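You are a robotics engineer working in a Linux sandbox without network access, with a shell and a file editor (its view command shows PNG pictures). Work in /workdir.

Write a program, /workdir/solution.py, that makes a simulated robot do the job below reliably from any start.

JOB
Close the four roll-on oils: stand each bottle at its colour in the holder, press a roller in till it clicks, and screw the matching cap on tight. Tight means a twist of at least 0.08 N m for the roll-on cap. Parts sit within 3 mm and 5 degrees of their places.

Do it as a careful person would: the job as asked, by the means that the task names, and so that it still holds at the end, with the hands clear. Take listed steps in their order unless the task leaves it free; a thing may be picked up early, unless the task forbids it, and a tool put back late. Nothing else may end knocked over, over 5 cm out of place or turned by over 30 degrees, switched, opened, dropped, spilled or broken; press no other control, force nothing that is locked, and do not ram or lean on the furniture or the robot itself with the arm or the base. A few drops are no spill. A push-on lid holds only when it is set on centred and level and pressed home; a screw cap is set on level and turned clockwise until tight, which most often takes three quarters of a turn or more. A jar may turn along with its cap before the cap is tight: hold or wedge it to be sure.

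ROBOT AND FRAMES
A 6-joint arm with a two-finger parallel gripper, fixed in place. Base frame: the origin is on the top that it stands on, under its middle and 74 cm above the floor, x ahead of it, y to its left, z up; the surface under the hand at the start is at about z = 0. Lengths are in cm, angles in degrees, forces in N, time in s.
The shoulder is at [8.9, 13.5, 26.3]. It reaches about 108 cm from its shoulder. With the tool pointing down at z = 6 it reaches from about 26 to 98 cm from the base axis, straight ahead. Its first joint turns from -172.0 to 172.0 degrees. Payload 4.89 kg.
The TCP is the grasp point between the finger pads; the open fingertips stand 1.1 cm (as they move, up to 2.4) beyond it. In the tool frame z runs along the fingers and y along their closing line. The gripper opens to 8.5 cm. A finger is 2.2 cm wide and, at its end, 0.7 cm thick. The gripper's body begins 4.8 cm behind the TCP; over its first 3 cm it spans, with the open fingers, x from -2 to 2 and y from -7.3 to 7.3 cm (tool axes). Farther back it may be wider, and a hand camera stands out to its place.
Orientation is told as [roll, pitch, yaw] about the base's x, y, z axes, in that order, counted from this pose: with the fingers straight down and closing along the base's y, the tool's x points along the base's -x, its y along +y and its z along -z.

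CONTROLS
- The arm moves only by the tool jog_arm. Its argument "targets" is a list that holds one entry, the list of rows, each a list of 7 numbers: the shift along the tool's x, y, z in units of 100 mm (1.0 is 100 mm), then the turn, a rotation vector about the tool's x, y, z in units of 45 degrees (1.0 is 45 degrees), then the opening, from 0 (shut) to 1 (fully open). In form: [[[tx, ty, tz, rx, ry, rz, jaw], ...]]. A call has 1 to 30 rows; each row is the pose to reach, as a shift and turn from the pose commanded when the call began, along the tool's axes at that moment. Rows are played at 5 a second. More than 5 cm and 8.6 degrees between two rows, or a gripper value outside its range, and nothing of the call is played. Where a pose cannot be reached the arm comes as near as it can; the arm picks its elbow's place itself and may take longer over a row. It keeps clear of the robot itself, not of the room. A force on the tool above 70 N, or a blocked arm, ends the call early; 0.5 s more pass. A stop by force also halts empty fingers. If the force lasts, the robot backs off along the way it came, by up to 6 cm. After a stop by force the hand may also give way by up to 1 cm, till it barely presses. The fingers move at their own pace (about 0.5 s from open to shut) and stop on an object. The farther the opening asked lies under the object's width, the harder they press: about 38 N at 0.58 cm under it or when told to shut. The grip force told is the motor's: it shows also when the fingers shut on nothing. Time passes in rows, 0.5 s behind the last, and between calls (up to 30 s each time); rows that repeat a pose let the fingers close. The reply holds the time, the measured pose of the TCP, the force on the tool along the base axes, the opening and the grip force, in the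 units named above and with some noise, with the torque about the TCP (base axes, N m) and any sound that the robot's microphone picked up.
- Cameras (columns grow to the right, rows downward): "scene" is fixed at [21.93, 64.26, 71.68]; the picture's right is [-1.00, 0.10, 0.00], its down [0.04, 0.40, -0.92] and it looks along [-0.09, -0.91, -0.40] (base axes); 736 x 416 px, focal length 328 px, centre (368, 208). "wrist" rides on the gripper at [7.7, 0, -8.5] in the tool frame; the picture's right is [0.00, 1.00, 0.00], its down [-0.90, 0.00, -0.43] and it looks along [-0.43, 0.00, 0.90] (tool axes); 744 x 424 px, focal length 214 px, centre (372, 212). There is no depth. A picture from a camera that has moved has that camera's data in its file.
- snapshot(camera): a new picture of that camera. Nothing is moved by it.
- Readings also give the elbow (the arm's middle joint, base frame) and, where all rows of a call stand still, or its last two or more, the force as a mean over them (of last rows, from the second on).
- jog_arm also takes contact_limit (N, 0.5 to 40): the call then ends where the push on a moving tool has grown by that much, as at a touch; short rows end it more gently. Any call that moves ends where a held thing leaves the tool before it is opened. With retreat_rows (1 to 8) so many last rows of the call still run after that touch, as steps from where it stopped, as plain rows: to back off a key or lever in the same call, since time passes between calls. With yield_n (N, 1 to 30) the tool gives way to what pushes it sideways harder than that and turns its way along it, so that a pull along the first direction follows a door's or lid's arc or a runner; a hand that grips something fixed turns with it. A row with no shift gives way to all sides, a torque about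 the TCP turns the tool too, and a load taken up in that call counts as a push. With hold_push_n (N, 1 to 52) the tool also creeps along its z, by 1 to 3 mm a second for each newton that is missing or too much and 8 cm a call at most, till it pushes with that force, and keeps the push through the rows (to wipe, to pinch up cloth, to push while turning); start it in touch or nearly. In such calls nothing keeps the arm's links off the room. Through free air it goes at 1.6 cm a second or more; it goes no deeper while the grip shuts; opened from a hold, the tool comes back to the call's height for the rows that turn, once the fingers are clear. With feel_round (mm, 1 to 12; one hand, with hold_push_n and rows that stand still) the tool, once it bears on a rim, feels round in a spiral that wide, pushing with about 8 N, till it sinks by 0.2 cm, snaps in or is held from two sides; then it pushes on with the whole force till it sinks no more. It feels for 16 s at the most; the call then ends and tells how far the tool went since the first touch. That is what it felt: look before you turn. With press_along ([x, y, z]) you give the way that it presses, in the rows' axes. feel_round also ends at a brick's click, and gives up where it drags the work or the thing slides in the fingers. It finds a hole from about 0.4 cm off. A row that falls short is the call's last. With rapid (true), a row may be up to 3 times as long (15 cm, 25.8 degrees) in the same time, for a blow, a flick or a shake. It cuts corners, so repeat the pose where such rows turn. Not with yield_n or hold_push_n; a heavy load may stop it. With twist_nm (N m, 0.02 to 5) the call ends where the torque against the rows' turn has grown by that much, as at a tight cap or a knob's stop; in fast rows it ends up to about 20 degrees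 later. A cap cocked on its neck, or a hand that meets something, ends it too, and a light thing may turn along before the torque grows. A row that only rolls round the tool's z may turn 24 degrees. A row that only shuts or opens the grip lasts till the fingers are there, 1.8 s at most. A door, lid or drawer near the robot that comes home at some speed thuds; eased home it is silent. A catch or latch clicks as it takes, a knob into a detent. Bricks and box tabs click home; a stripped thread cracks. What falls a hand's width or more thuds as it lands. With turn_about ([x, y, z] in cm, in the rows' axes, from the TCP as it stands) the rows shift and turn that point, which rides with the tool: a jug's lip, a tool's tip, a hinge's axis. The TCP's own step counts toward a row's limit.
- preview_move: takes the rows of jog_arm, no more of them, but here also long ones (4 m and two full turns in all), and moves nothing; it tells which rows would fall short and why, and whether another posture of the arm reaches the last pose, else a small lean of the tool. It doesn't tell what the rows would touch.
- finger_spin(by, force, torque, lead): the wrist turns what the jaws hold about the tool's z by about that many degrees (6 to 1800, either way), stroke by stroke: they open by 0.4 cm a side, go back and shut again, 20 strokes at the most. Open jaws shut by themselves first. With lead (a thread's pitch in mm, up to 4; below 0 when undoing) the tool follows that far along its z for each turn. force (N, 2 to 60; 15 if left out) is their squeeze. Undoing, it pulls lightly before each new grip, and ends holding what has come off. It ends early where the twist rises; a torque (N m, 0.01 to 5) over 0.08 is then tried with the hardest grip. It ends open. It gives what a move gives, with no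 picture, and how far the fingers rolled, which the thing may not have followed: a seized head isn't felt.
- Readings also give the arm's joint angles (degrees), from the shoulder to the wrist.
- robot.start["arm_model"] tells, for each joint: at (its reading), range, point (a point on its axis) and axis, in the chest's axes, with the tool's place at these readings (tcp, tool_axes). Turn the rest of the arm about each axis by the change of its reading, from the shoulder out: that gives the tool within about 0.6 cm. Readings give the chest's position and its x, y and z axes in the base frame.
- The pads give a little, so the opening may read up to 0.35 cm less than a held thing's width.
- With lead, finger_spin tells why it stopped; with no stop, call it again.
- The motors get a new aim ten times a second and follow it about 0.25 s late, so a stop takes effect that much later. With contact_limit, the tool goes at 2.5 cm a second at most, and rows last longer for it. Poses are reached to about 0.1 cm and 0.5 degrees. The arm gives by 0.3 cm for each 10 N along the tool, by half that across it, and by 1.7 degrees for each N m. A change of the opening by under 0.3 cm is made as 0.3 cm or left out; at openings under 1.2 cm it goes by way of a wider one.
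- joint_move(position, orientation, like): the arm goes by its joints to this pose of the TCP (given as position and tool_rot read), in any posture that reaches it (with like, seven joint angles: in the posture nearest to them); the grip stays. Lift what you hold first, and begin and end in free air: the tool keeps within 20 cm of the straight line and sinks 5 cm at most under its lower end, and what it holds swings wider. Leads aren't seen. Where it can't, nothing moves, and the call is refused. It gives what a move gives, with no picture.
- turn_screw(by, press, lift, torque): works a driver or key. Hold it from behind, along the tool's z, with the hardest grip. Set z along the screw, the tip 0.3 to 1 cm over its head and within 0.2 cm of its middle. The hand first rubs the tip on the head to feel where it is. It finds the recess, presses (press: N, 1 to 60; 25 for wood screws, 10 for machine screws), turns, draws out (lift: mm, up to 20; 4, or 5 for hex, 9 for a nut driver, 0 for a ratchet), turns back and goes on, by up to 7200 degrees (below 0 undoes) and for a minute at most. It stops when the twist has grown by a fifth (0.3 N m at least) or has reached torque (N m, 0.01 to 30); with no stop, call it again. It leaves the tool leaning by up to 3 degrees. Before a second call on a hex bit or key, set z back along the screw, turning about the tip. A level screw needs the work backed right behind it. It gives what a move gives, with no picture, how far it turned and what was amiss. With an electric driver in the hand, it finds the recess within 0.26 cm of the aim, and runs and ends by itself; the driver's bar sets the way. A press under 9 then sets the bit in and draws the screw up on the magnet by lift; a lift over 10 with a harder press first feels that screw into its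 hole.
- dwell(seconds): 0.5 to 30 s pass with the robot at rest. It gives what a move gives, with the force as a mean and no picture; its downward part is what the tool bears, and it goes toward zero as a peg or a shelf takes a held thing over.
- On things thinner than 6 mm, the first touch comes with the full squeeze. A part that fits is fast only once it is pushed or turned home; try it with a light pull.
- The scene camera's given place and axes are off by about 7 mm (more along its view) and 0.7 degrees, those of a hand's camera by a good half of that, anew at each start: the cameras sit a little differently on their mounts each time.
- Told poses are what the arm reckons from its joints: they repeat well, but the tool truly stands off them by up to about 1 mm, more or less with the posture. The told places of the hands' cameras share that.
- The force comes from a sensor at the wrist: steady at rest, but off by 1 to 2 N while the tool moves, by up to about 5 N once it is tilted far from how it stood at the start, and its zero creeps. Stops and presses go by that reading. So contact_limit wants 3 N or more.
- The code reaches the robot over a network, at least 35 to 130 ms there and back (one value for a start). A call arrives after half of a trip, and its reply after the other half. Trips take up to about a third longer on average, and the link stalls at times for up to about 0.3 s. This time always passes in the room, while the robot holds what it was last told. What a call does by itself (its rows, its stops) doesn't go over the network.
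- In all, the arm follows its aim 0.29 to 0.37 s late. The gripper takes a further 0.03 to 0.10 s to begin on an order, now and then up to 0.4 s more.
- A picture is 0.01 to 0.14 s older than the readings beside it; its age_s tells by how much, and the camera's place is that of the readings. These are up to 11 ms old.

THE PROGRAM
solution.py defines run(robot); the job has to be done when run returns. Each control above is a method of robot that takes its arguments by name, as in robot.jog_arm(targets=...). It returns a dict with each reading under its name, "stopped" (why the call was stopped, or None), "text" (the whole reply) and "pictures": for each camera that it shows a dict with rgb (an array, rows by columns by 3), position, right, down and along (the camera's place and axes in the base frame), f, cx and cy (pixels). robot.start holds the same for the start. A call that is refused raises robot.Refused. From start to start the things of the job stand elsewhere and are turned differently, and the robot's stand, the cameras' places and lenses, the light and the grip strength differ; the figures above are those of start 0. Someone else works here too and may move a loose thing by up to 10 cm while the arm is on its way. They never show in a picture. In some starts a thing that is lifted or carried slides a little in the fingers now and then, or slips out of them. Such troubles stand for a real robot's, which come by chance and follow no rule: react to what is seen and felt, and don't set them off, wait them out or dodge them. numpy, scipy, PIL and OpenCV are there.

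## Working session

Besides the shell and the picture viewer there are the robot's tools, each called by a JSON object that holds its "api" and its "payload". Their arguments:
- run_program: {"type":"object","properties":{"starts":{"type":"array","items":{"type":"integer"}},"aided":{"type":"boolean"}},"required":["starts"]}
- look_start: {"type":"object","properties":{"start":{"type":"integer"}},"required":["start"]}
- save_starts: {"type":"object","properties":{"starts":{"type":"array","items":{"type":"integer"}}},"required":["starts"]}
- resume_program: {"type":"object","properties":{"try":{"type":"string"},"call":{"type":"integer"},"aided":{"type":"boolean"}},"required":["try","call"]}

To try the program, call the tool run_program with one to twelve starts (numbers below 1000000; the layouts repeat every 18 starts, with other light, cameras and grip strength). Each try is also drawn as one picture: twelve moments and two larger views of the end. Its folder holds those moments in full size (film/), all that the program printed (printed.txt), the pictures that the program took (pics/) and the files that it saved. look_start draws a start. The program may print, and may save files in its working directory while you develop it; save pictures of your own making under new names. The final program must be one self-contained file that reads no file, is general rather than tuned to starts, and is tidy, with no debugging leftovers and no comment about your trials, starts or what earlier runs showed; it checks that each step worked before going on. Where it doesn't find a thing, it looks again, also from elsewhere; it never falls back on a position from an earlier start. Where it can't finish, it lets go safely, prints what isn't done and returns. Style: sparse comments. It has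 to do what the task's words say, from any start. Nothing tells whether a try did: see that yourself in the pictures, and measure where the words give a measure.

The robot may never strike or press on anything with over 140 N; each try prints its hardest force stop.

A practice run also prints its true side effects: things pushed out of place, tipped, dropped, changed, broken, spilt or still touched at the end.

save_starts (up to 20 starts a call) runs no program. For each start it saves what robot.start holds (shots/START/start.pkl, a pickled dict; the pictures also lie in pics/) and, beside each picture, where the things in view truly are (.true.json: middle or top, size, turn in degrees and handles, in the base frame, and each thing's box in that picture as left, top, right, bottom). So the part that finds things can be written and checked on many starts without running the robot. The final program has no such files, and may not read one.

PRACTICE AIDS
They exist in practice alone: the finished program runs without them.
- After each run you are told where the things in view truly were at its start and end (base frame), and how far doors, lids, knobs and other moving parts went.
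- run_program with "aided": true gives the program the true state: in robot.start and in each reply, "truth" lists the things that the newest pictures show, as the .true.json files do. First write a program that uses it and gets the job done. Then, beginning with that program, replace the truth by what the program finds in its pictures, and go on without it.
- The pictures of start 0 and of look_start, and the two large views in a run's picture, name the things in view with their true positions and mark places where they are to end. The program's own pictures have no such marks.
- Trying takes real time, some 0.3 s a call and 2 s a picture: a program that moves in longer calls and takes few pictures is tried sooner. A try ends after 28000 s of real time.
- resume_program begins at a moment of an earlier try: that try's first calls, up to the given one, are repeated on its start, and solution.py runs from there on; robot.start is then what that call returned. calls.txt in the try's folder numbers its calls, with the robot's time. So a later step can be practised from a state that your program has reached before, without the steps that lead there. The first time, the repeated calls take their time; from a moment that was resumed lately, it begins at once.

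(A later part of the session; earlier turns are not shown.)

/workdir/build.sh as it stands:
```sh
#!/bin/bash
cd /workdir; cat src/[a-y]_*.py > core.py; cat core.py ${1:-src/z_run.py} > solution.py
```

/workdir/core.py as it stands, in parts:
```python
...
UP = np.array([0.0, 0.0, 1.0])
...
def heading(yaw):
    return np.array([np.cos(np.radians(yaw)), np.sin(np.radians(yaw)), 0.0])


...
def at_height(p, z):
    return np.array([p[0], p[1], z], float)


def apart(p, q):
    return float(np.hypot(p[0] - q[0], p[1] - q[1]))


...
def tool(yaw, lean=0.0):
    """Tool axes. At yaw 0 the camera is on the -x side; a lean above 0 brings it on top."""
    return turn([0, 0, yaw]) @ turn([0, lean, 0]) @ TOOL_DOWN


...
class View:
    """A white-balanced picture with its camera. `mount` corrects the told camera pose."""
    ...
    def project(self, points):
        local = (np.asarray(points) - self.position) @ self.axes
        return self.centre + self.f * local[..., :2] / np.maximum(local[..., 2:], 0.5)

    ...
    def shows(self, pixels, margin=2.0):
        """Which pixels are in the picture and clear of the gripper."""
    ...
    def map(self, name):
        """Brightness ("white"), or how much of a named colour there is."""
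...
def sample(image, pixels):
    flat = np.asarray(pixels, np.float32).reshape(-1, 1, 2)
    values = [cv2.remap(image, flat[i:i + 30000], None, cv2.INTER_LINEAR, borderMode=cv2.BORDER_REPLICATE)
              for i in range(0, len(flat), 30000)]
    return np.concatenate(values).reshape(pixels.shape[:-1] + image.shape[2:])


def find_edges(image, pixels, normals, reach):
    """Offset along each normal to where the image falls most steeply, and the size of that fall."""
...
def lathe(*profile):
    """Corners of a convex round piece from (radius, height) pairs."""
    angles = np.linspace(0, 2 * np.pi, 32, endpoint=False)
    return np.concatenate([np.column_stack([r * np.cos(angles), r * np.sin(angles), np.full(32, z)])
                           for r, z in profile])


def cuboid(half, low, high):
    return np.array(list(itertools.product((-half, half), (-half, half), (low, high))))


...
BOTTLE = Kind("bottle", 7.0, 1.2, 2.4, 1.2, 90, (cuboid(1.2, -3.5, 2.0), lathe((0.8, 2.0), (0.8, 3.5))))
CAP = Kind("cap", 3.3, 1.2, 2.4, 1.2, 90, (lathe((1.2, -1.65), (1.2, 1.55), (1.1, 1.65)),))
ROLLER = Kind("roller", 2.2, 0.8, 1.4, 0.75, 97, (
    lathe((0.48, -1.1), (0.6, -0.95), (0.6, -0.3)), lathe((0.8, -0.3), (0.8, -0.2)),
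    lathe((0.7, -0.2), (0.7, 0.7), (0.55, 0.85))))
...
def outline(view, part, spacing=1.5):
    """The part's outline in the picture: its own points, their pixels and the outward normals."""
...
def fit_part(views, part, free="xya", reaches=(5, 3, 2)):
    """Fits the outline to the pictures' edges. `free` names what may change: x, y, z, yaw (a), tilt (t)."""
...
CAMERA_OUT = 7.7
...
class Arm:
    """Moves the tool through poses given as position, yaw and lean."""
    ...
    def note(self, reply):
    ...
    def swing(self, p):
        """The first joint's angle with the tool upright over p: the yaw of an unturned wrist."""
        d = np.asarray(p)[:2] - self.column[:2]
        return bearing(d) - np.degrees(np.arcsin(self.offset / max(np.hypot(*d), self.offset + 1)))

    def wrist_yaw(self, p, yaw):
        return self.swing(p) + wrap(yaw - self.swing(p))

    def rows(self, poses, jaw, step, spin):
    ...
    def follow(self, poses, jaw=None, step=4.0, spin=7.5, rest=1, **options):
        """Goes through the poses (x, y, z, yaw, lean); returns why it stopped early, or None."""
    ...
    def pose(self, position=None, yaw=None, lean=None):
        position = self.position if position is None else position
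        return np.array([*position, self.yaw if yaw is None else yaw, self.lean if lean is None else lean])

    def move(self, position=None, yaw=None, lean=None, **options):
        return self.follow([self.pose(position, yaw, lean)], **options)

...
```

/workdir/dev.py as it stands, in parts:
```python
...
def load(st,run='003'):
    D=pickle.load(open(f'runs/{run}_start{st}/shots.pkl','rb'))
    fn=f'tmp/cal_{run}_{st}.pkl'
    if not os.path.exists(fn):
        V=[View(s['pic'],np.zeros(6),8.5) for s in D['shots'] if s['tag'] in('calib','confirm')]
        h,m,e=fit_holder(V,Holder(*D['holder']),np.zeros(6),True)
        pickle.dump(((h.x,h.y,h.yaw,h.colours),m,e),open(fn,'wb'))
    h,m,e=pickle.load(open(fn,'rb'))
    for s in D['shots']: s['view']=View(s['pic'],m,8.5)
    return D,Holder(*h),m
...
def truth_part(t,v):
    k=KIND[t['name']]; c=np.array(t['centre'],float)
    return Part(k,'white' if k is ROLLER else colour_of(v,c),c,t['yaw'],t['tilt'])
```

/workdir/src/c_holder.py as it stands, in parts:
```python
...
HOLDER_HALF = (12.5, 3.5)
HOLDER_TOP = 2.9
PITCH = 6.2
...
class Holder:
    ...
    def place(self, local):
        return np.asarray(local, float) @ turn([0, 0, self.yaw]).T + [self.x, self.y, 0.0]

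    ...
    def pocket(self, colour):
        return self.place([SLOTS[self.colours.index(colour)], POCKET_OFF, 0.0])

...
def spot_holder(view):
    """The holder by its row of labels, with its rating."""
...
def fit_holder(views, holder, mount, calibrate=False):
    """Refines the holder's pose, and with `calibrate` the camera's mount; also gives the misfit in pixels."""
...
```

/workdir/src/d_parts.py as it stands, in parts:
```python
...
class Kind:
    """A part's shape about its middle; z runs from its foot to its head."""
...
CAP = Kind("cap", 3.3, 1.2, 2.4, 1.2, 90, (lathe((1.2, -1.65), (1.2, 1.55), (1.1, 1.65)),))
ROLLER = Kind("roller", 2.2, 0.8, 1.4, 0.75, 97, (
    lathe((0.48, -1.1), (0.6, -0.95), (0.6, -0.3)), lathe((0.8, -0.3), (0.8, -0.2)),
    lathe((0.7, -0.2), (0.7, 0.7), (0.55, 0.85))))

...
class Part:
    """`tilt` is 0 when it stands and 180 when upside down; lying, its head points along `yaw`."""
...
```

View /workdir/tmp/a.png

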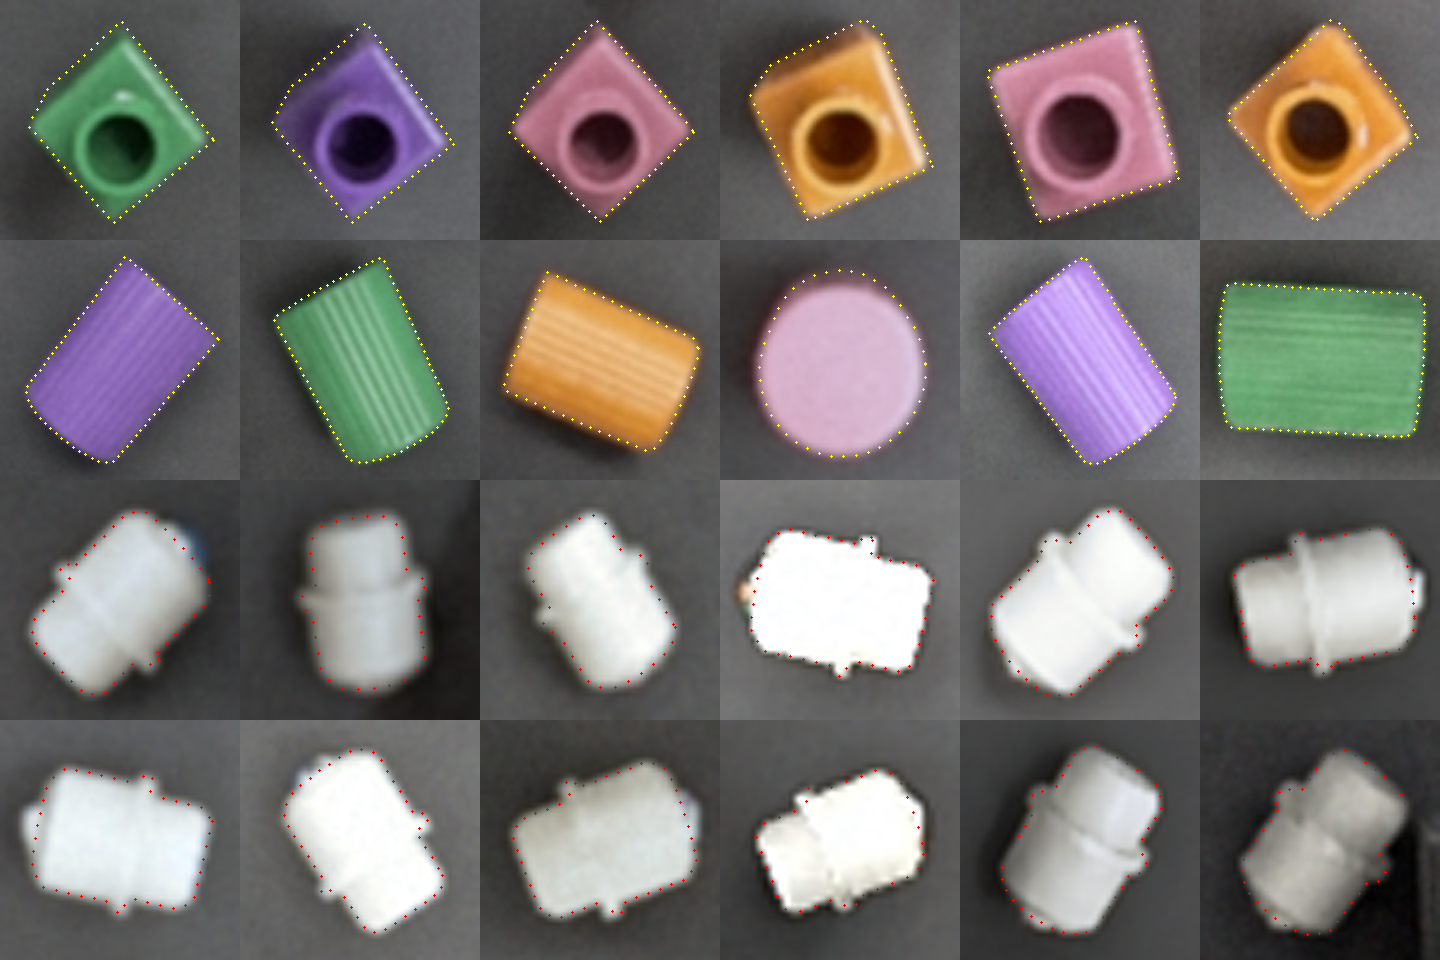

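```bash
cd /workdir; cat > t7.py <<'EOF'
from dev import *
from scipy.optimize import minimize
data={BOTTLE:[],CAP:[],ROLLER:[]}
for st in (2,13,16,11,17,7):
    D,h,m=load(st)
    P=[s for s in D['shots'] if s['tag'][0]=='part']
    for a,b in zip(P[::2],P[1::2]):
        t=min(a['truth'],key=lambda t:apart(t['centre'],a['tag'][2]))
        if apart(t['centre'],a['tag'][2])>0.3: continue
        V=[a['view'],b['view']]; p0=truth_part(t,V[0]); best=None
        for dy in range(0,360,30 if p0.kind is ROLLER else 360):
            p=fit_part(V,replace(p0,yaw=p0.yaw+dy),'xya')
            e=np.mean([np.mean(np.minimum(np.abs(find_edges(v.map(p.colour),*outline(v,p)[1:],3)[0]),1.5)) for v in V])
            if best is None or e<best[0]-1e-3: best=(e,dy,p)
        p=best[2]
        W=[s['view'] for s in D['shots'] if np.linalg.norm(s['view'].position-p.centre)<24 and s['view'].shows(s['view'].project(p.centre[None]),30).all()]
        data[p.kind].append((p,W[:8]))
def mk(kind,d):
    if kind is BOTTLE: return replace(kind,pieces=(cuboid(d[0],-3.5,d[1]),lathe((d[2],d[1]),(d[2],d[3]))))
    if kind is CAP: return replace(kind,pieces=(lathe((d[0],-d[2]),(d[1],d[2]-0.1),(d[1]-d[3],d[2])),))
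    return replace(kind,pieces=(lathe((d[0],-1.1),(d[1],d[2]),(d[1],d[3])),lathe((d[4],d[3]),(d[4],d[5])),lathe((d[6],d[5]),(d[6],d[7]),(d[8],d[9]))))
for kind,d in ((BOTTLE,[1.2,2.0,.8,3.5]),(CAP,[1.2,1.2,1.65,.1]),(ROLLER,[.48,.6,-.95,-.3,.8,-.2,.7,.7,.55,.85])):
    d=np.array(d); items=data[kind][::2]
    def cost(d,items):
        k=mk(kind,d); e=[]
        for p,v in items:
            _,px,n=outline(v,replace(p,kind=k)); o,f=find_edges(v.map(p.colour),px,n,2.5); e.append(np.mean(np.minimum(o*o,1.0)))
        return np.mean(e)
    for it in range(3):
        k=mk(kind,d); its=[]
        for p,W in items:
            q=fit_part(W,replace(p,kind=k),'xyza' if kind is not ROLLER else 'xyzat')
            its+=[(fit_part([v],q,'xy',(2,2)),v) for v in W[:5]]
        for j in range(len(d)):
            cs=[cost(d+np.eye(len(d))[j]*s,its) for s in (-.08,-.03,0,.03,.08)]
            a=np.polyfit([-.08,-.03,0,.03,.08],cs,2)
            d[j]+=np.clip(-a[1]/2/a[0],-.1,.1) if a[0]>0 else (-.08,-.03,0,.03,.08)[int(np.argmin(cs))]
        print(kind.name,d,round(cost(d,its),3),'z',np.median([p.centre[2] for p,v in its]).round(2),'tilt',np.median([p.tilt for p,v in its]).round(1))
EOF
time python3 t7.py
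```

```text
bottle [1.18 2.   0.78 3.49] 0.28 z 3.43 tilt 0.0
bottle [1.17 2.   0.77 3.49] 0.277 z 3.44 tilt 0.0
bottle [1.17 2.01 0.76 3.49] 0.278 z 3.45 tilt 0.0
cap [1.22 1.21 1.64 0.11] 0.214 z 1.11 tilt 90.0
cap [1.22 1.22 1.64 0.12] 0.211 z 1.11 tilt 90.0
cap [1.22 1.22 1.64 0.12] 0.211 z 1.11 tilt 90.0
roller [ 0.44  0.6  -0.93 -0.38  0.78 -0.21  0.7   0.67  0.52  0.85] 0.201 z 0.65 tilt 97.4
roller [ 0.44  0.6  -0.93 -0.38  0.77 -0.21  0.69  0.66  0.5   0.86] 0.197 z 0.66 tilt 97.0
roller [ 0.44  0.6  -0.92 -0.38  0.76 -0.21  0.7   0.66  0.49  0.87] 0.201 z 0.66 tilt 97.0
real	0m19.151s
user	0m17.978s
sys	0m1.267s
```

```bash
cd /workdir; sed -i 's/^HOLDER_TOP = 2.9/HOLDER_TOP = 3.0/' src/c_holder.py; rm tmp/cal_*; python3 - <<'EOF'
s=open('/workdir/src/d_parts.py').read()
s=s.replace('''ROLLER = Kind("roller", 2.2, 0.8, 1.4, 0.75, 97, (
    lathe((0.48, -1.1), (0.6, -0.95), (0.6, -0.3)), lathe((0.8, -0.3), (0.8, -0.2)),
    lathe((0.7, -0.2), (0.7, 0.7), (0.55, 0.85))))''','''ROLLER = Kind("roller", 2.2, 0.8, 1.4, 0.75, 97, (
    lathe((0.44, -1.1), (0.6, -0.93), (0.6, -0.38)), lathe((0.78, -0.38), (0.78, -0.22)),
    lathe((0.7, -0.22), (0.7, 0.66), (0.5, 0.87))))''')
open('/workdir/src/d_parts.py','w').write(s)
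EOF
cat > exp3.py <<'EOF'
import pickle
KIND={'roll-on bottle':BOTTLE,'roll-on cap':CAP,'roller fitment':ROLLER}
def run(robot):
    np.set_printoptions(suppress=True, precision=2)
    a = Arm(robot); shots = []; last = {}
    def snap(tag, cam='wrist'):
        r = robot.snapshot(camera=cam); last['truth'] = r.get('truth')
        shots.append(dict(tag=tag, pic=r['pictures'][cam], truth=r.get('truth'), mount=a.mount.copy(), reply={k: v for k, v in a.reply.items() if k not in ('pictures', 'truth')}))
        pickle.dump(shots, open('shots.pkl', 'wb'))
        return View(r['pictures'][cam], a.mount, a.gap)
    def say(tag):
        r = a.reply; extra = [l for l in r['text'].split('\n') if not l.startswith(('time_s', 'position', 'tool_rot', 'ft_f', 'wrist_t', 'finger_', 'joint', 'elbow', 'chest'))]
        print(tag, r['position'], r['ft_force'], r['wrist_torque'], r['finger_gap'], r['finger_force'], r['stopped'], extra)
    def go(p, yaw, lean=0, hi=13, **kw):
        hi = max(p[2], a.position[2], hi); y = a.wrist_yaw(p, yaw)
        s = a.follow([a.pose(at_height(a.position, hi)), a.pose(at_height(p, hi), y, lean), a.pose(p, y, lean)], **kw)
        if s: print('stopped', s)
    def over(t, yaw, z, lean=0, ahead=2.0, **kw):
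        go(at_height(t + heading(yaw) * (CAMERA_OUT - ahead), z), yaw, lean, **kw)
    def truth(name, p):
        return min((t for t in last['truth'] if t['name'] == name), key=lambda t: np.linalg.norm(np.array(t['centre']) - p))
    def best(V, p0, yaws):
        c = [fit_part(V, replace(p0, yaw=y)) for y in yaws]
        return min(c, key=lambda p: np.mean([np.mean(np.minimum(np.abs(find_edges(v.map(p.colour), *outline(v, p)[1:], 3)[0]), 1.5)) for v in V]))
    r, h = spot_holder(View(robot.start['pictures']['wrist'], a.mount, 8.5))
    V = []
    for dy, z, ah in ((0, 12, 2), (-90, 11, -2), (-180, 12, 0)):
        over(h.place([0, 1, 0]), h.yaw + dy + (12 if dy == -180 else 0), z, 0, ah); V.append(snap('calib'))
    h, a.mount, e = fit_holder(V, h, a.mount, True); print(h, a.mount, e)
    # bottle
    b = Part(BOTTLE, 'purple', np.array([59.0, -20, 3.5]), -11)
    go([59, -20, 11.5], -11, jaw=4.5); b = fit_part([snap('b')], b); print(b.centre, b.yaw, truth('roll-on bottle', b.centre))
    go(at_height(b.centre, 6.0), b.yaw, hi=0); a.move(jaw=1.8, rest=3); say('grip'); snap('bg')
    pk = h.pocket('purple')
    go(at_height(pk, 10.0), h.yaw - 90, hi=11); v = snap('bin'); h2, _, e = fit_holder([v], h, a.mount); print('pocket', pk, h2.pocket('purple'), e)
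    pk = h2.pocket('purple'); a.move(at_height(pk, 9.4)); say('above')
    a.move(at_height(pk, 5.5), step=0.4, contact_limit=5); say('in')
    a.move(jaw=4.5, rest=2); say('open'); a.move(at_height(pk, 12)); snap('bdone'); print(truth('roll-on bottle', pk))
    W = np.array([58.0, -8.0, 0]); wy = a.swing(W)
    for name, c0, col, lean in (('roller fitment', [28, -22, .75], 'white', 63), ('roll-on cap', [43, -20, 1.2], 'purple', 57)):
        k = KIND[name]; c0 = np.array(c0, float)
        over(c0, a.swing(c0), 6, jaw=8.5); v1 = snap('p1'); t = truth(name, c0)
        go(at_height(t['centre'], 6), a.swing(c0) - 40); v2 = snap('p2')
        p = best([v1, v2], Part(k, col, at_height(t['centre'], k.lying_height), 0, k.lying_tilt), range(0, 360, 30)); print(p.centre, p.yaw)
        if k is CAP:
            ends = [np.mean([sample(v.map('white'), v.project(p.place([[0, 0, s * 1.65]]))) for v in (v2,)]) for s in (-1, 1)]; print(ends)
            if ends[1] < ends[0]: p.yaw += 180
        go(at_height(p.centre, 6), p.yaw, jaw=k.width + 1.6); snap('p3'); a.move(at_height(p.centre, 2.6)); a.move(jaw=k.width - .6, rest=3); say('grip'); snap('p4')
        go(at_height(W, 2.65), wy, hi=13); snap('p5'); a.move(jaw=k.width + 1.6, rest=2); a.move(at_height(W, 6)); v = snap('p6')
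        p = fit_part([v], replace(p, centre=at_height(W, k.lying_height), yaw=wy)); print(p.centre, p.yaw, truth(name, W))
        R = tool(p.yaw, lean); corner = at_height(p.centre + heading(p.yaw) * (0.4 if k is ROLLER else 0.1), 0.2); g = corner - R @ [-1.1, 0, 2.4]
        a.move(g - 3 * R[:, 2] + UP, p.yaw, lean); snap('p7'); a.move(g, step=1, contact_limit=5); say('tilt'); snap('p7s', 'scene')
        a.move(jaw=k.width - .6, rest=3); say('grip'); snap('p8')
        foot = R.T @ (p.place([0, 0, -k.length / 2]) - g)
        l2 = lean - k.lying_tilt; R2 = tool(wy, l2); g2 = at_height(W, 0.05) - R2 @ foot; print('g2', g2)
        a.follow([a.pose(g + 4 * UP), a.pose(g2 + 4 * UP, wy, l2), a.pose(g2 + UP, wy, l2)]); snap('p9'); snap('p9s', 'scene')
        a.move(g2 - 0.3 * UP, step=0.3, contact_limit=3); say('stand'); a.move(jaw=k.width + 1.6, rest=2); say('open')
        a.follow([a.pose(a.position - 3 * R2[:, 2] + UP), a.pose(at_height(W, 8), wy, 0)]); v = snap('p10')
        p = fit_part([v], Part(k, col, at_height(W, k.length / 2))); print(p.centre, truth(name, W))
        z = 3.4 if k is ROLLER else 3.7
        a.move(at_height(p.centre, z)); a.move(jaw=k.width - .6, rest=3); say('grip'); snap('p11')
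        top = 7.3 + z
        go(at_height(pk, top + 2.5), h.yaw - 90, hi=14); snap('p12')
        a.move(at_height(pk, top - 3), step=0.3, contact_limit=4); say('touch'); snap('p13')
        if k is ROLLER:
            for f in (8, 15, 25, 35):
                a.move(rest=6, hold_push_n=f); say('push%d' % f)
            a.move(jaw=3.0, rest=2); say('open'); a.move(at_height(pk, 15)); snap('p14'); print(truth(name, at_height(pk, 8)))
        else:
            a.move(rest=6, hold_push_n=4); say('push')
            for i in range(2):
                a.note(robot.finger_spin(by=540, force=15, torque=0.12, lead=2.5)); say('spin'); snap('spin'); print(truth(name, at_height(pk, 8)))
            a.move(at_height(pk, 17), jaw=4.5); snap('p14')
EOF
./build.sh exp3.py
```

```text
(no output)
```

{"api": "run_program", "payload": {"starts": [1], "aided": true}}

```text
start 1: the program ran to its end; ended at 186 s after 100 calls; force stops 0; side effects: none; picture: runs/004_start1/film.png
truly, at the start (base frame, cm): roll-on bottle middle [58.8, -20.0, 3.5], turned -101.0 degrees; roll-on bottle middle [50.0, -37.4, 3.5], turned -169.0 degrees; roll-on bottle middle [54.5, -39.3, 3.5], turned 20.0 degrees; roll-on bottle middle [72.2, -31.4, 3.5], turned -121.0 degrees; roller fitment middle [36.8, -34.8, 0.7], turned -139.0 degrees; roll-on cap middle [43.4, -19.6, 1.2], turned 156.0 degrees; roller fitment middle [27.5, -22.1, 0.7], turned -86.0 degrees; roll-on cap middle [56.4, -14.6, 1.2], turned -12.0 degrees; roller fitment middle [21.7, -22.8, 0.7], turned -80.0 degrees; roll-on cap middle [31.1, -14.1, 1.2], turned 2.0 degrees; roller fitment middle [41.9, -39.8, 0.7], turned -73.0 degrees; roll-on cap middle [44.4, -11.7, 1.2], turned 21.0 degrees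; roll-on leaflet middle [41.3, -54.0, 13.3], turned 178.0 degrees
truly, at the end (base frame, cm): roll-on bottle middle [49.3, -29.0, 4.1], turned -179.0 degrees; roll-on bottle middle [50.0, -37.4, 3.5], turned -169.0 degrees; roll-on bottle middle [54.5, -39.3, 3.5], turned 20.0 degrees; roll-on bottle middle [72.2, -31.4, 3.5], turned -121.0 degrees; roller fitment middle [36.8, -34.8, 0.7], turned -139.0 degrees; roll-on cap middle [49.3, -29.0, 7.9], turned -153.0 degrees; roll-on cap middle [56.4, -14.6, 1.2], turned -12.0 degrees; roller fitment middle [21.7, -22.8, 0.7], turned -80.0 degrees; roll-on cap middle [31.1, -14.1, 1.2], turned 2.0 degrees; roller fitment middle [41.9, -39.8, 0.7], turned -73.0 degrees; roll-on cap middle [44.4, -11.7, 1.2], turned 21.0 degrees; roll-on leaflet middle [41.3, -54.0, 13.3], turned 178.0 degrees; roller block middle [15.5, -32.0, 0.9], turned 180.0 degrees
19.45   1.2 ] -23.63099911253199
[np.float32(84.01468), np.float32(137.62259)]
grip [43.52, -19.53, 2.56] [0.6, -0.1, 0.2] [0.02, 0.07, -0.01] 2.31 19.5 None ['mean force: [0.38, -0.28, 0.2]']
[57.59 -8.53  1.2 ] -23.372411977371765 {'name': 'roll-on cap', 'centre': [57.5, -8.7, 1.1], 'size': [2.4, 2.4, 3.3], 'yaw': -113.0, 'tilt': 90, 'foot_top_z': [-0.5, 2.8]}
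tilt [59.0, -9.11, 2.42] [1.1, -0.3, 0.3] [0.02, 0.06, -0.02] 4.03 0.0 None []
grip [59.01, -9.11, 2.4] [0.9, -0.3, 0.5] [-0.01, 0.02, -0.03] 2.29 20.0 None ['mean force: [0.85, -0.44, 0.24]']
g2 [56.87 -7.51  3.21]
stand [56.92, -7.54, 3.28] [0.4, 1.1, 1.0] [-0.12, 0.04, -0.06] 2.29 19.9 stopped in row 6: the force on the tool changed by as much as was asked; the commanded pose now lies on the row's line, as far along as the tool got ["stopped in row 6: the force on the tool changed by as much as was asked; the commanded pose now lies on the row's line, as far along as the tool got"]
open [56.92, -7.54, 3.28] [0.2, 1.1, 0.7] [-0.11, 0.05, -0.05] 4.03 0.1 None ['mean force: [0.4, 1.01, 0.29]']
[58.08 -7.92  1.65] {'name': 'roll-on cap', 'centre': [58.0, -8.0, 1.7], 'size': [2.4, 2.4, 3.3], 'yaw': -159.0, 'tilt': 0, 'foot_top_z': [0.0, 3.3]}
grip [58.05, -7.89, 3.66] [0.1, 0.1, 0.0] [0.0, 0.03, -0.01] 2.29 19.9 None ['mean force: [0.36, -0.01, 0.03]']
touch [49.47, -28.9, 11.37] [0.1, 0.3, 0.9] [-0.03, 0.01, 0.0] 2.29 19.9 stopped in row 10: the force on the tool changed by as much as was asked; the commanded pose now lies on the row's line, as far along as the tool got ["stopped in row 10: the force on the tool changed by as much as was asked; the commanded pose now lies on the row's line, as far along as the tool got"]
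push [49.44, -28.89, 11.37] [-0.1, 0.3, 2.9] [-0.01, 0.02, 0.0] 2.29 19.6 None ['mean force: [0.28, 0.06, 3.81]']
spin [49.38, -28.87, 10.92] [0.6, -0.1, -0.2] [0.02, 0.09, 0.0] 3.51 0.1 None ['mean force: [0.25, -0.14, -0.12]', 'fingers rolled: 540.0', 'strokes: 5']
{'name': 'roll-on cap', 'centre': [49.3, -29.0, 8.0], 'size': [2.4, 2.4, 3.3], 'yaw': -44.0, 'tilt': 0, 'foot_top_z': [6.3, 9.6]}
spin [49.31, -28.92, 10.83] [0.3, -0.4, 0.4] [0.07, 0.05, -0.01] 3.51 0.0 the twist at the wrist rose to the torque asked for ['mean force: [0.58, -0.39, 0.15]', 'fingers rolled: 61.0', 'strokes: 3', 'stopped: the twist at the wrist rose to the torque asked for']
{'name': 'roll-on cap', 'centre': [49.3, -29.0, 7.9], 'size': [2.4, 2.4, 3.3], 'yaw': -153.0, 'tilt': 0, 'foot_top_z': [6.3, 9.6]}
```

```bash
cd /workdir; head -24 runs/004_start1/printed.txt | cut -c1-420; cat > show.py <<'EOF'
import pickle,sys,cv2,numpy as np
S=pickle.load(open(sys.argv[1]+'/shots.pkl','rb'))
tags=sys.argv[2].split(',')
ims=[]
for i,s in enumerate(S):
    if s['tag'] in tags or str(i) in tags:
        im=s['pic']['rgb'][:,:,::-1]
        if im.shape[0]==424: im=cv2.resize(im[150:350,272:472],(300,300),interpolation=cv2.INTER_CUBIC)
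        else: im=cv2.resize(im[:300,300:600],(300,300))
        im=im.copy(); cv2.putText(im,'%d %s'%(i,s['tag']),(3,14),0,.5,(255,255,0),1); ims.append(im)
while len(ims)%5: ims.append(ims[0]*0)
cv2.imwrite('tmp/a.png',np.vstack([np.hstack(ims[i:i+5]) for i in range(0,len(ims),5)]))
EOF
python3 show.py runs/004_start1 bg,bin,p4,p8,p7s,p9s,p11,p12,p13,p14
```

```text
Holder(x=np.float64(40.06552735704872), y=np.float64(-28.413073095776106), yaw=np.float64(0.058269109748172974), colours=('orange', 'green', 'pink', 'purple')) [ 0.11 -0.22  1.42  0.07 -0.32 -0.09] 0.16869213134654376
[ 58.93 -19.88   3.5 ] -10.493132995624155 {'name': 'roll-on bottle', 'centre': [58.8, -20.0, 3.5], 'size': [2.4, 2.4, 7.0], 'yaw': -101.0, 'tilt': 0, 'foot_top_z': [0.0, 7.0]}
grip [58.9, -19.92, 6.01] [0.4, 0.2, -0.2] [-0.05, 0.05, 0.01] 2.39 20.4 None ['mean force: [0.46, 0.07, 0.24]']
pocket [ 49.37 -28.9    0.  ] [ 49.35 -28.89   0.  ] 0.13345083230885058
above [49.35, -28.91, 9.39] [0.0, 0.2, -0.4] [-0.02, 0.0, -0.01] 2.39 20.6 None []
in [49.35, -28.91, 6.6] [-0.1, -0.3, 0.7] [0.03, 0.01, -0.01] 2.39 20.5 stopped in row 9: the force on the tool changed by as much as was asked; the commanded pose now lies on the row's line, as far along as the tool got ["stopped in row 9: the force on the tool changed by as much as was asked; the commanded pose now lies on the row's line, as far along as the tool got"]
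open [49.37, -28.78, 6.61] [-0.1, 0.1, 0.2] [-0.02, -0.04, -0.01] 4.52 0.0 None ['mean force: [0.18, -0.04, 0.11]']
{'name': 'roll-on bottle', 'centre': [49.3, -29.0, 4.1], 'size': [2.4, 2.4, 7.0], 'yaw': -180.0, 'tilt': 0, 'foot_top_z': [0.6, 7.6]}
[ 27.56 -22.02   0.75] 208.22056204380232
grip [27.55, -22.04, 2.58] [0.5, 0.2, 0.2] [-0.03, 0.05, 0.0] 1.51 33.9 None ['mean force: [0.49, 0.31, 0.19]']
[58.09 -8.07  0.75] -24.240216980027594 {'name': 'roller fitment', 'centre': [58.1, -8.2, 0.7], 'size': [1.6, 1.6, 2.2], 'yaw': 42.0, 'tilt': 97, 'foot_top_z': [-0.4, 1.8]}
tilt [59.93, -8.91, 2.26] [1.0, -0.4, 0.0] [0.03, 0.06, -0.04] 2.99 0.1 None []
grip [59.94, -8.91, 2.26] [1.0, -0.3, 0.3] [0.0, 0.03, -0.02] 1.33 18.2 None ['mean force: [1.08, -0.02, 0.1]']
g2 [56.39 -7.3   2.99]
stand [56.42, -7.29, 2.99] [0.3, 1.4, 0.9] [-0.17, 0.03, -0.09] 1.33 18.0 stopped in row 6: the force on the tool changed by as much as was asked; the commanded pose now lies on the row's line, as far along as the tool got ["stopped in row 6: the force on the tool changed by as much as was asked; the commanded pose now lies on the row's line, as far along as the tool got"]
open [56.42, -7.29, 2.99] [0.5, 1.4, -0.1] [-0.17, 0.01, -0.09] 3.04 0.0 None ['mean force: [0.42, 1.43, 0.15]']
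[58.02 -7.83  1.1 ] {'name': 'roller fitment', 'centre': [58.0, -7.9, 1.1], 'size': [1.6, 1.6, 2.2], 'yaw': 143.0, 'tilt': 0, 'foot_top_z': [0.0, 2.3]}
grip [58.04, -7.81, 3.45] [0.0, -0.1, -0.3] [0.02, 0.0, 0.0] 1.33 20.4 None ['mean force: [0.36, 0.01, 0.04]']
touch [49.35, -28.93, 10.45] [0.2, -0.3, 0.0] [0.02, 0.04, -0.01] 1.33 20.5 stopped in row 12: the force on the tool changed by as much as was asked; the commanded pose now lies on the row's line, as far along as the tool got ["stopped in row 12: the force on the tool changed by as much as was asked; the commanded pose now lies on the row's line, as far along as the tool got"]
push8 [49.4, -28.97, 10.41] [-1.0, 0.4, 7.7] [0.02, 0.18, -0.01] 1.33 20.1 None ['mean force: [-1.5, 0.14, 8.29]']
push15 [49.41, -28.97, 10.35] [-0.9, 0.8, 13.9] [-0.02, 0.1, -0.01] 1.33 19.9 None ['mean force: [-1.19, 0.6, 13.75]']
push25 [49.42, -29.02, 10.13] [-4.6, 1.2, 24.8] [0.05, 0.24, 0.0] 1.33 19.5 None ['mean force: [-4.13, 1.11, 22.62]', 'heard: snap']
push35 [49.44, -29.07, 10.11] [-6.7, 2.3, 35.3] [0.13, 0.3, 0.01] 1.33 20.0 None ['mean force: [-6.69, 2.66, 34.78]']
open [49.35, -28.88, 8.79] [0.5, 0.2, 0.2] [-0.02, 0.06, -0.01] 3.04 0.2 None ['mean force: [0.51, 0.04, 0.06]']
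```

View /workdir/tmp/a.png

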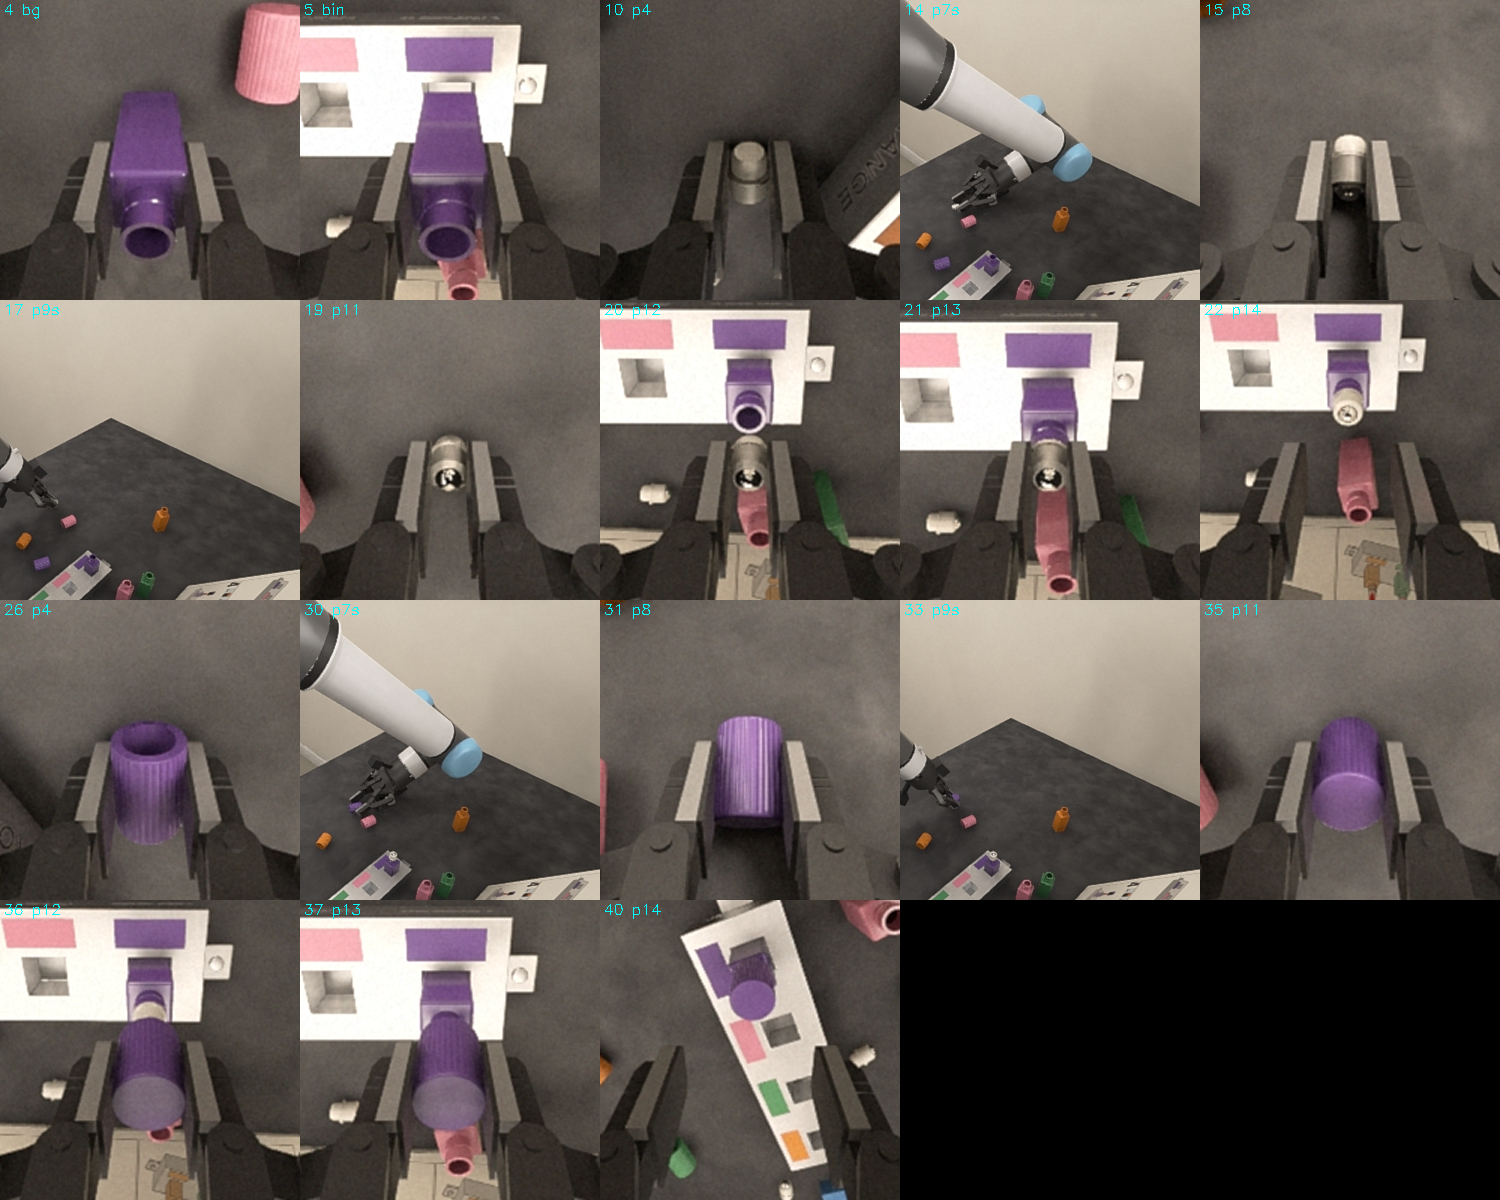

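```bash
cd /workdir; python3 - <<'EOF'
import pickle,cv2,numpy as np
S=pickle.load(open('runs/004_start1/shots.pkl','rb'))
for i in (20,21,22,34,35,36,37,38,39):
    s=S[i]; r=s['reply']; print(i,s['tag'],r['position'],r['tool_rot'],[ (t['name'][-4:],t['centre'],t['tilt'],t['foot_top_z']) for t in s['truth'] if abs(t['centre'][0]-49.3)+abs(t['centre'][1]+29)<1.5])
ims=[cv2.resize(S[i]['pic']['rgb'][100:300,40:340,::-1],(750,500),interpolation=cv2.INTER_CUBIC) for i in (14,)]
ims=[cv2.resize(S[14]['pic']['rgb'][120:240,320:500,::-1],(750,500),interpolation=cv2.INTER_CUBIC),cv2.resize(S[17]['pic']['rgb'][120:240,230:410,::-1],(750,500),interpolation=cv2.INTER_CUBIC)]
d=[pickle.load(open(f'shots/{s}/start.pkl','rb'))['pictures']['scene']['rgb'] for s in (1,3)]
ims2=[cv2.resize(d[0][0:160,200:440,::-1],(750,500),interpolation=cv2.INTER_CUBIC),cv2.resize(d[1][0:120,270:450,::-1],(750,500),interpolation=cv2.INTER_CUBIC)]
cv2.imwrite('tmp/a.png',np.vstack([np.hstack(ims),np.hstack(ims2)]))
EOF
```

```text
20 p12 [49.4, -28.98, 13.18] [-0.5, 0.0, -89.9] [('ttle', [49.3, -29.0, 4.1], 0, [0.6, 7.6]), ('ment', [49.4, -29.0, 10.9], 2, [9.7, 12.0])]
21 p13 [49.35, -28.93, 10.45] [0.2, 0.0, -89.9] [('ttle', [49.4, -29.0, 4.1], 0, [0.6, 7.6]), ('ment', [49.4, -28.9, 8.2], 1, [7.0, 9.3])]
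22 p14 [49.41, -28.89, 15.03] [0.2, 0.0, -89.9] [('ttle', [49.3, -29.0, 4.1], 0, [0.6, 7.6]), ('ment', [49.3, -29.0, 8.0], 0, [6.9, 9.2])]
34 p10 [58.01, -8.03, 8.02] [0.1, -0.1, -23.5] [('ttle', [49.3, -29.0, 4.1], 0, [0.6, 7.6]), ('ment', [49.3, -29.0, 8.0], 0, [6.9, 9.2])]
35 p11 [58.05, -7.89, 3.66] [0.1, 0.0, -23.5] [('ttle', [49.3, -29.0, 4.1], 0, [0.6, 7.6]), ('ment', [49.3, -29.0, 8.0], 0, [6.9, 9.2])]
36 p12 [49.4, -28.83, 13.62] [-0.4, -0.2, -89.9] [('ttle', [49.3, -29.0, 4.1], 0, [0.6, 7.6]), (' cap', [49.4, -28.8, 11.6], 1, [9.9, 13.3]), ('ment', [49.3, -29.0, 8.0], 0, [6.9, 9.2])]
37 p13 [49.47, -28.9, 11.37] [0.3, -0.2, -89.9] [('ttle', [49.3, -29.0, 4.1], 0, [0.6, 7.6]), (' cap', [49.4, -28.9, 9.4], 0, [7.7, 11.1]), ('ment', [49.3, -29.1, 8.0], 0, [6.9, 9.2])]
38 spin [49.38, -28.87, 10.92] [0.5, 0.3, -89.7] [('ttle', [49.3, -29.0, 4.1], 0, [0.6, 7.6]), (' cap', [49.3, -29.0, 8.0], 0, [6.3, 9.6]), ('ment', [49.3, -29.0, 8.0], 0, [6.9, 9.2])]
39 spin [49.31, -28.92, 10.83] [-0.2, 0.4, 159.6] [('ttle', [49.3, -29.0, 4.1], 0, [0.6, 7.6]), (' cap', [49.3, -29.0, 7.9], 0, [6.3, 9.6]), ('ment', [49.3, -29.0, 8.0], 0, [6.9, 9.2])]
```

View /workdir/tmp/a.png

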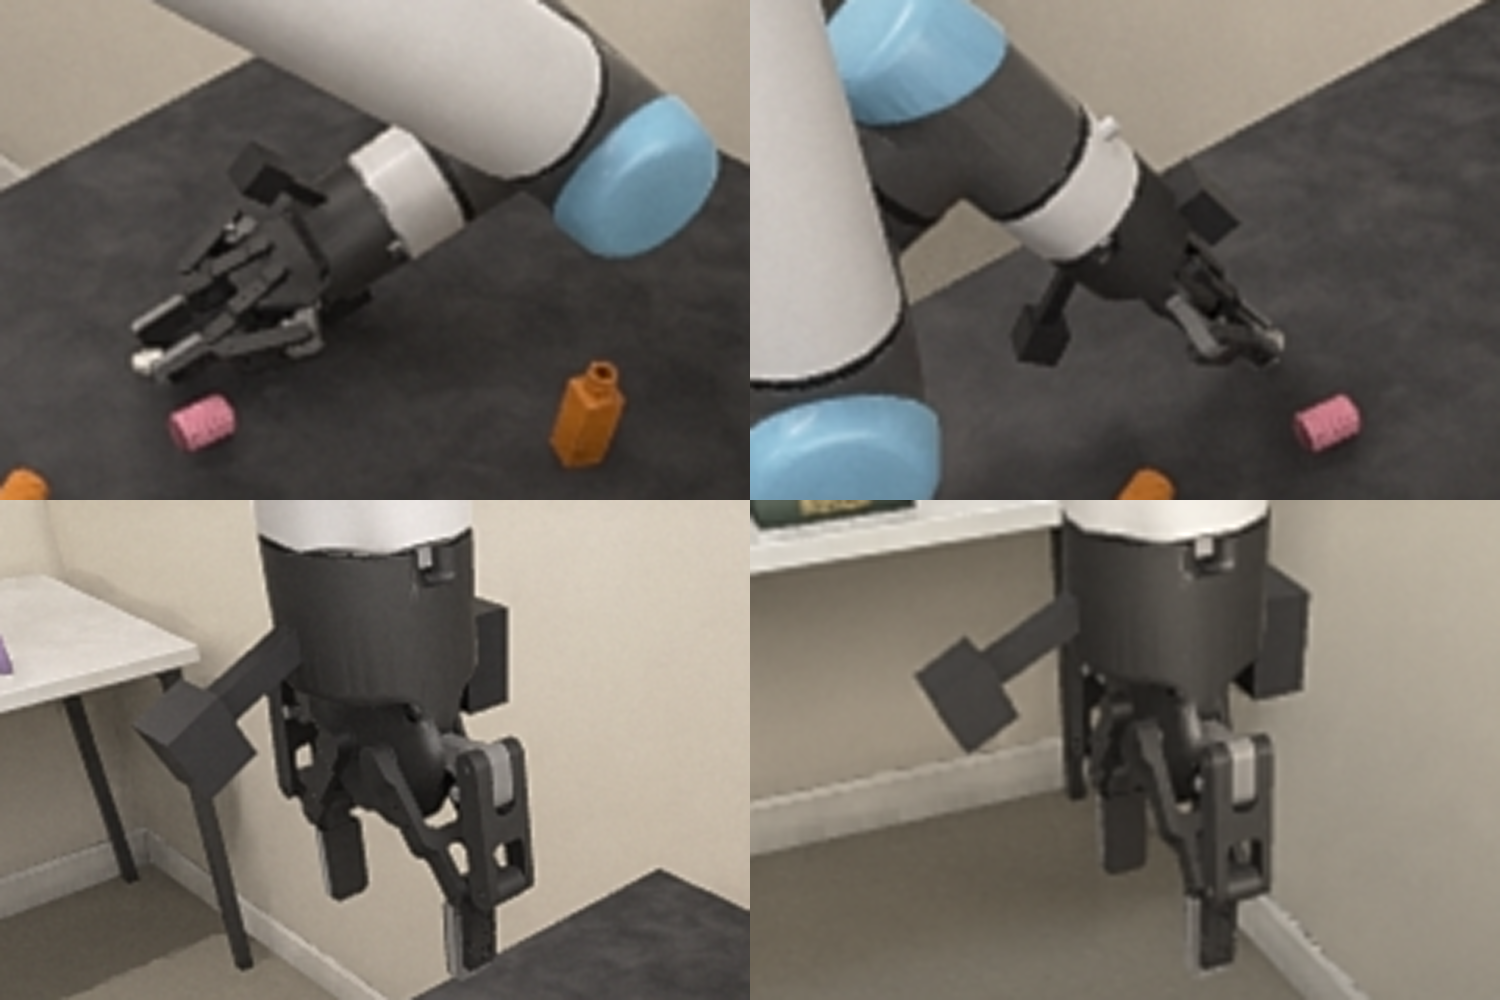

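```bash
cd /workdir; python3 - <<'EOF'
import pickle,numpy as np
np.set_printoptions(precision=1,suppress=True)
for s,x0,y0,k,pts in((1,200,0,750/240,dict(boxtop=(508,100),boxbot=(508,205),boxbotin=(470,212),camL=(135,222),camT=(180,180),camB=(195,300),camR=(258,250),baseL=(275,150),baseR=(475,100),tip=(470,470))),(3,270,0,750/180,dict(boxtop=(558,92),boxbot=(555,190),camL=(165,175),camT=(218,138),camB=(220,250),camR=(268,215),baseL=(325,100),baseR=(515,100),tip=(470,470)))):
    d=pickle.load(open(f'shots/{s}/start.pkl','rb')); c=d['pictures']['scene']; p=np.array(d['position'])
    for n,(u,v) in pts.items():
        r=c['along']+c['right']*(x0+u/k-c['cx'])/c['f']+c['down']*(y0+v/k-c['cy'])/c['f']
        print(s,n,[(c['position']+r*(p[1]+dy-c['position'][1])/r[1]-p) for dy in ((-4.6,) if n=='tip' else (-1.5,0,1.5))])
EOF
cat > exp4.py <<'EOF'
def run(robot):
    np.set_printoptions(suppress=True, precision=2)
    a = Arm(robot)
    cmd = np.array([*a.position, a.yaw, a.lean])
    def move(t, step=4, spin=7.5, rest=0, **kw):
        nonlocal cmd
        t = np.array(t, float); n = int(np.ceil(max(np.linalg.norm((t - cmd)[:3]) / step, np.hypot(*(t - cmd)[3:]) / spin, 1)))
        R = tool(*cmd[3:]); rows = []
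        for k in list(range(1, n + 1)) + [n] * rest:
            q = cmd + (t - cmd) * k / n
            rows.append([*(R.T @ (q - cmd)[:3] / 10), *(Rotation.from_matrix(R.T @ tool(*q[3:])).as_rotvec(degrees=True) / 45), 0.4])
        a.note(robot.jog_arm(targets=[[[float(v) for v in r] for r in rows]], **kw)); cmd = t; show('move')
    def show(tag):
        print(tag, a.position - cmd[:3], Rotation.from_matrix(a.axes @ tool(*cmd[3:]).T).as_rotvec(degrees=True), end=' | ' if tag != 'dw' else '\n')
    def dw():
        a.note(robot.dwell(seconds=1.0)); show('dw')
    for t, kw in (([55, -10, 18, -20, 0], {}), ([49, -29, 18, -90, 0], {}), ([49, -29, 14, -90, 0], {}), ([49, -29, 11, -90, 0], dict(step=.3)), ([49.05, -29, 11, -90, 0], {}), ([49.1, -29, 11, -90, 0], {}), ([49.1, -29.1, 11, -90, 0], {}), ([49.0, -29.0, 11, -90, 0], {}), ([49, -29, 9, -90, 0], dict(step=.3, contact_limit=5)), ([49, -29, 14, -90, 0], dict(rest=3)), ([40, -20, 14, 0, 0], dict(rest=3)), ([40, -20, 10, 0, 0], dict(step=1))):
        move(t, **kw); dw()
EOF
./build.sh exp4.py
```

```text
1 boxtop [array([ 5.9, -1.5, 11.6]), array([ 7.3,  0. , 11.1]), array([ 8.7,  1.5, 10.6])]
1 boxbot [array([ 5.8, -1.5,  7.7]), array([7.2, 0. , 7. ]), array([8.7, 1.5, 6.3])]
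1 boxbotin [array([ 3.7, -1.5,  7.9]), array([5. , 0. , 7.2]), array([6.3, 1.5, 6.6])]
1 camL [array([-10. ,  -1.5,  10.9]), array([-9.4,  0. , 10.4]), array([-8.8,  1.5,  9.9])]
1 camT [array([-8.2, -1.5, 11.8]), array([-7.5,  0. , 11.3]), array([-6.8,  1.5, 10.8])]
1 camB [array([-8.7, -1.5,  8.1]), array([-8.1,  0. ,  7.4]), array([-7.4,  1.5,  6.8])]
1 camR [array([-6. , -1.5,  9. ]), array([-5.2,  0. ,  8.4]), array([-4.4,  1.5,  7.8])]
1 baseL [array([-4.7, -1.5, 11.9]), array([-3.8,  0. , 11.4]), array([-2.9,  1.5, 10.9])]
1 baseR [array([ 4.2, -1.5, 11.9]), array([ 5.5,  0. , 11.4]), array([ 6.8,  1.5, 10.9])]
1 tip [array([ 0.4, -4.6, -1.4])]
3 boxtop [array([ 6. , -1.5, 10.7]), array([ 6.9, -0. , 10.1]), array([7.8, 1.5, 9.5])]
3 boxbot [array([ 6.2, -1.5,  7. ]), array([ 7.1, -0. ,  6.3]), array([8. , 1.5, 5.6])]
3 camL [array([-9.8, -1.5, 10.4]), array([-9.4, -0. ,  9.8]), array([-9. ,  1.5,  9.2])]
3 camT [array([-7.7, -1.5, 11.3]), array([-7.3, -0. , 10.7]), array([-6.8,  1.5, 10.1])]
3 camB [array([-8.1, -1.5,  7.5]), array([-7.7, -0. ,  6.7]), array([-7.2,  1.5,  6. ])]
3 camR [array([-6.1, -1.5,  8.4]), array([-5.6, -0. ,  7.7]), array([-5.1,  1.5,  7. ])]
3 baseL [array([-3.6, -1.5, 11.9]), array([-3. , -0. , 11.3]), array([-2.4,  1.5, 10.7])]
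3 baseR [array([ 4.1, -1.5, 10.7]), array([ 4.9, -0. , 10.1]), array([5.8, 1.5, 9.5])]
3 tip [array([ 1.2, -4.6, -2.7])]
```

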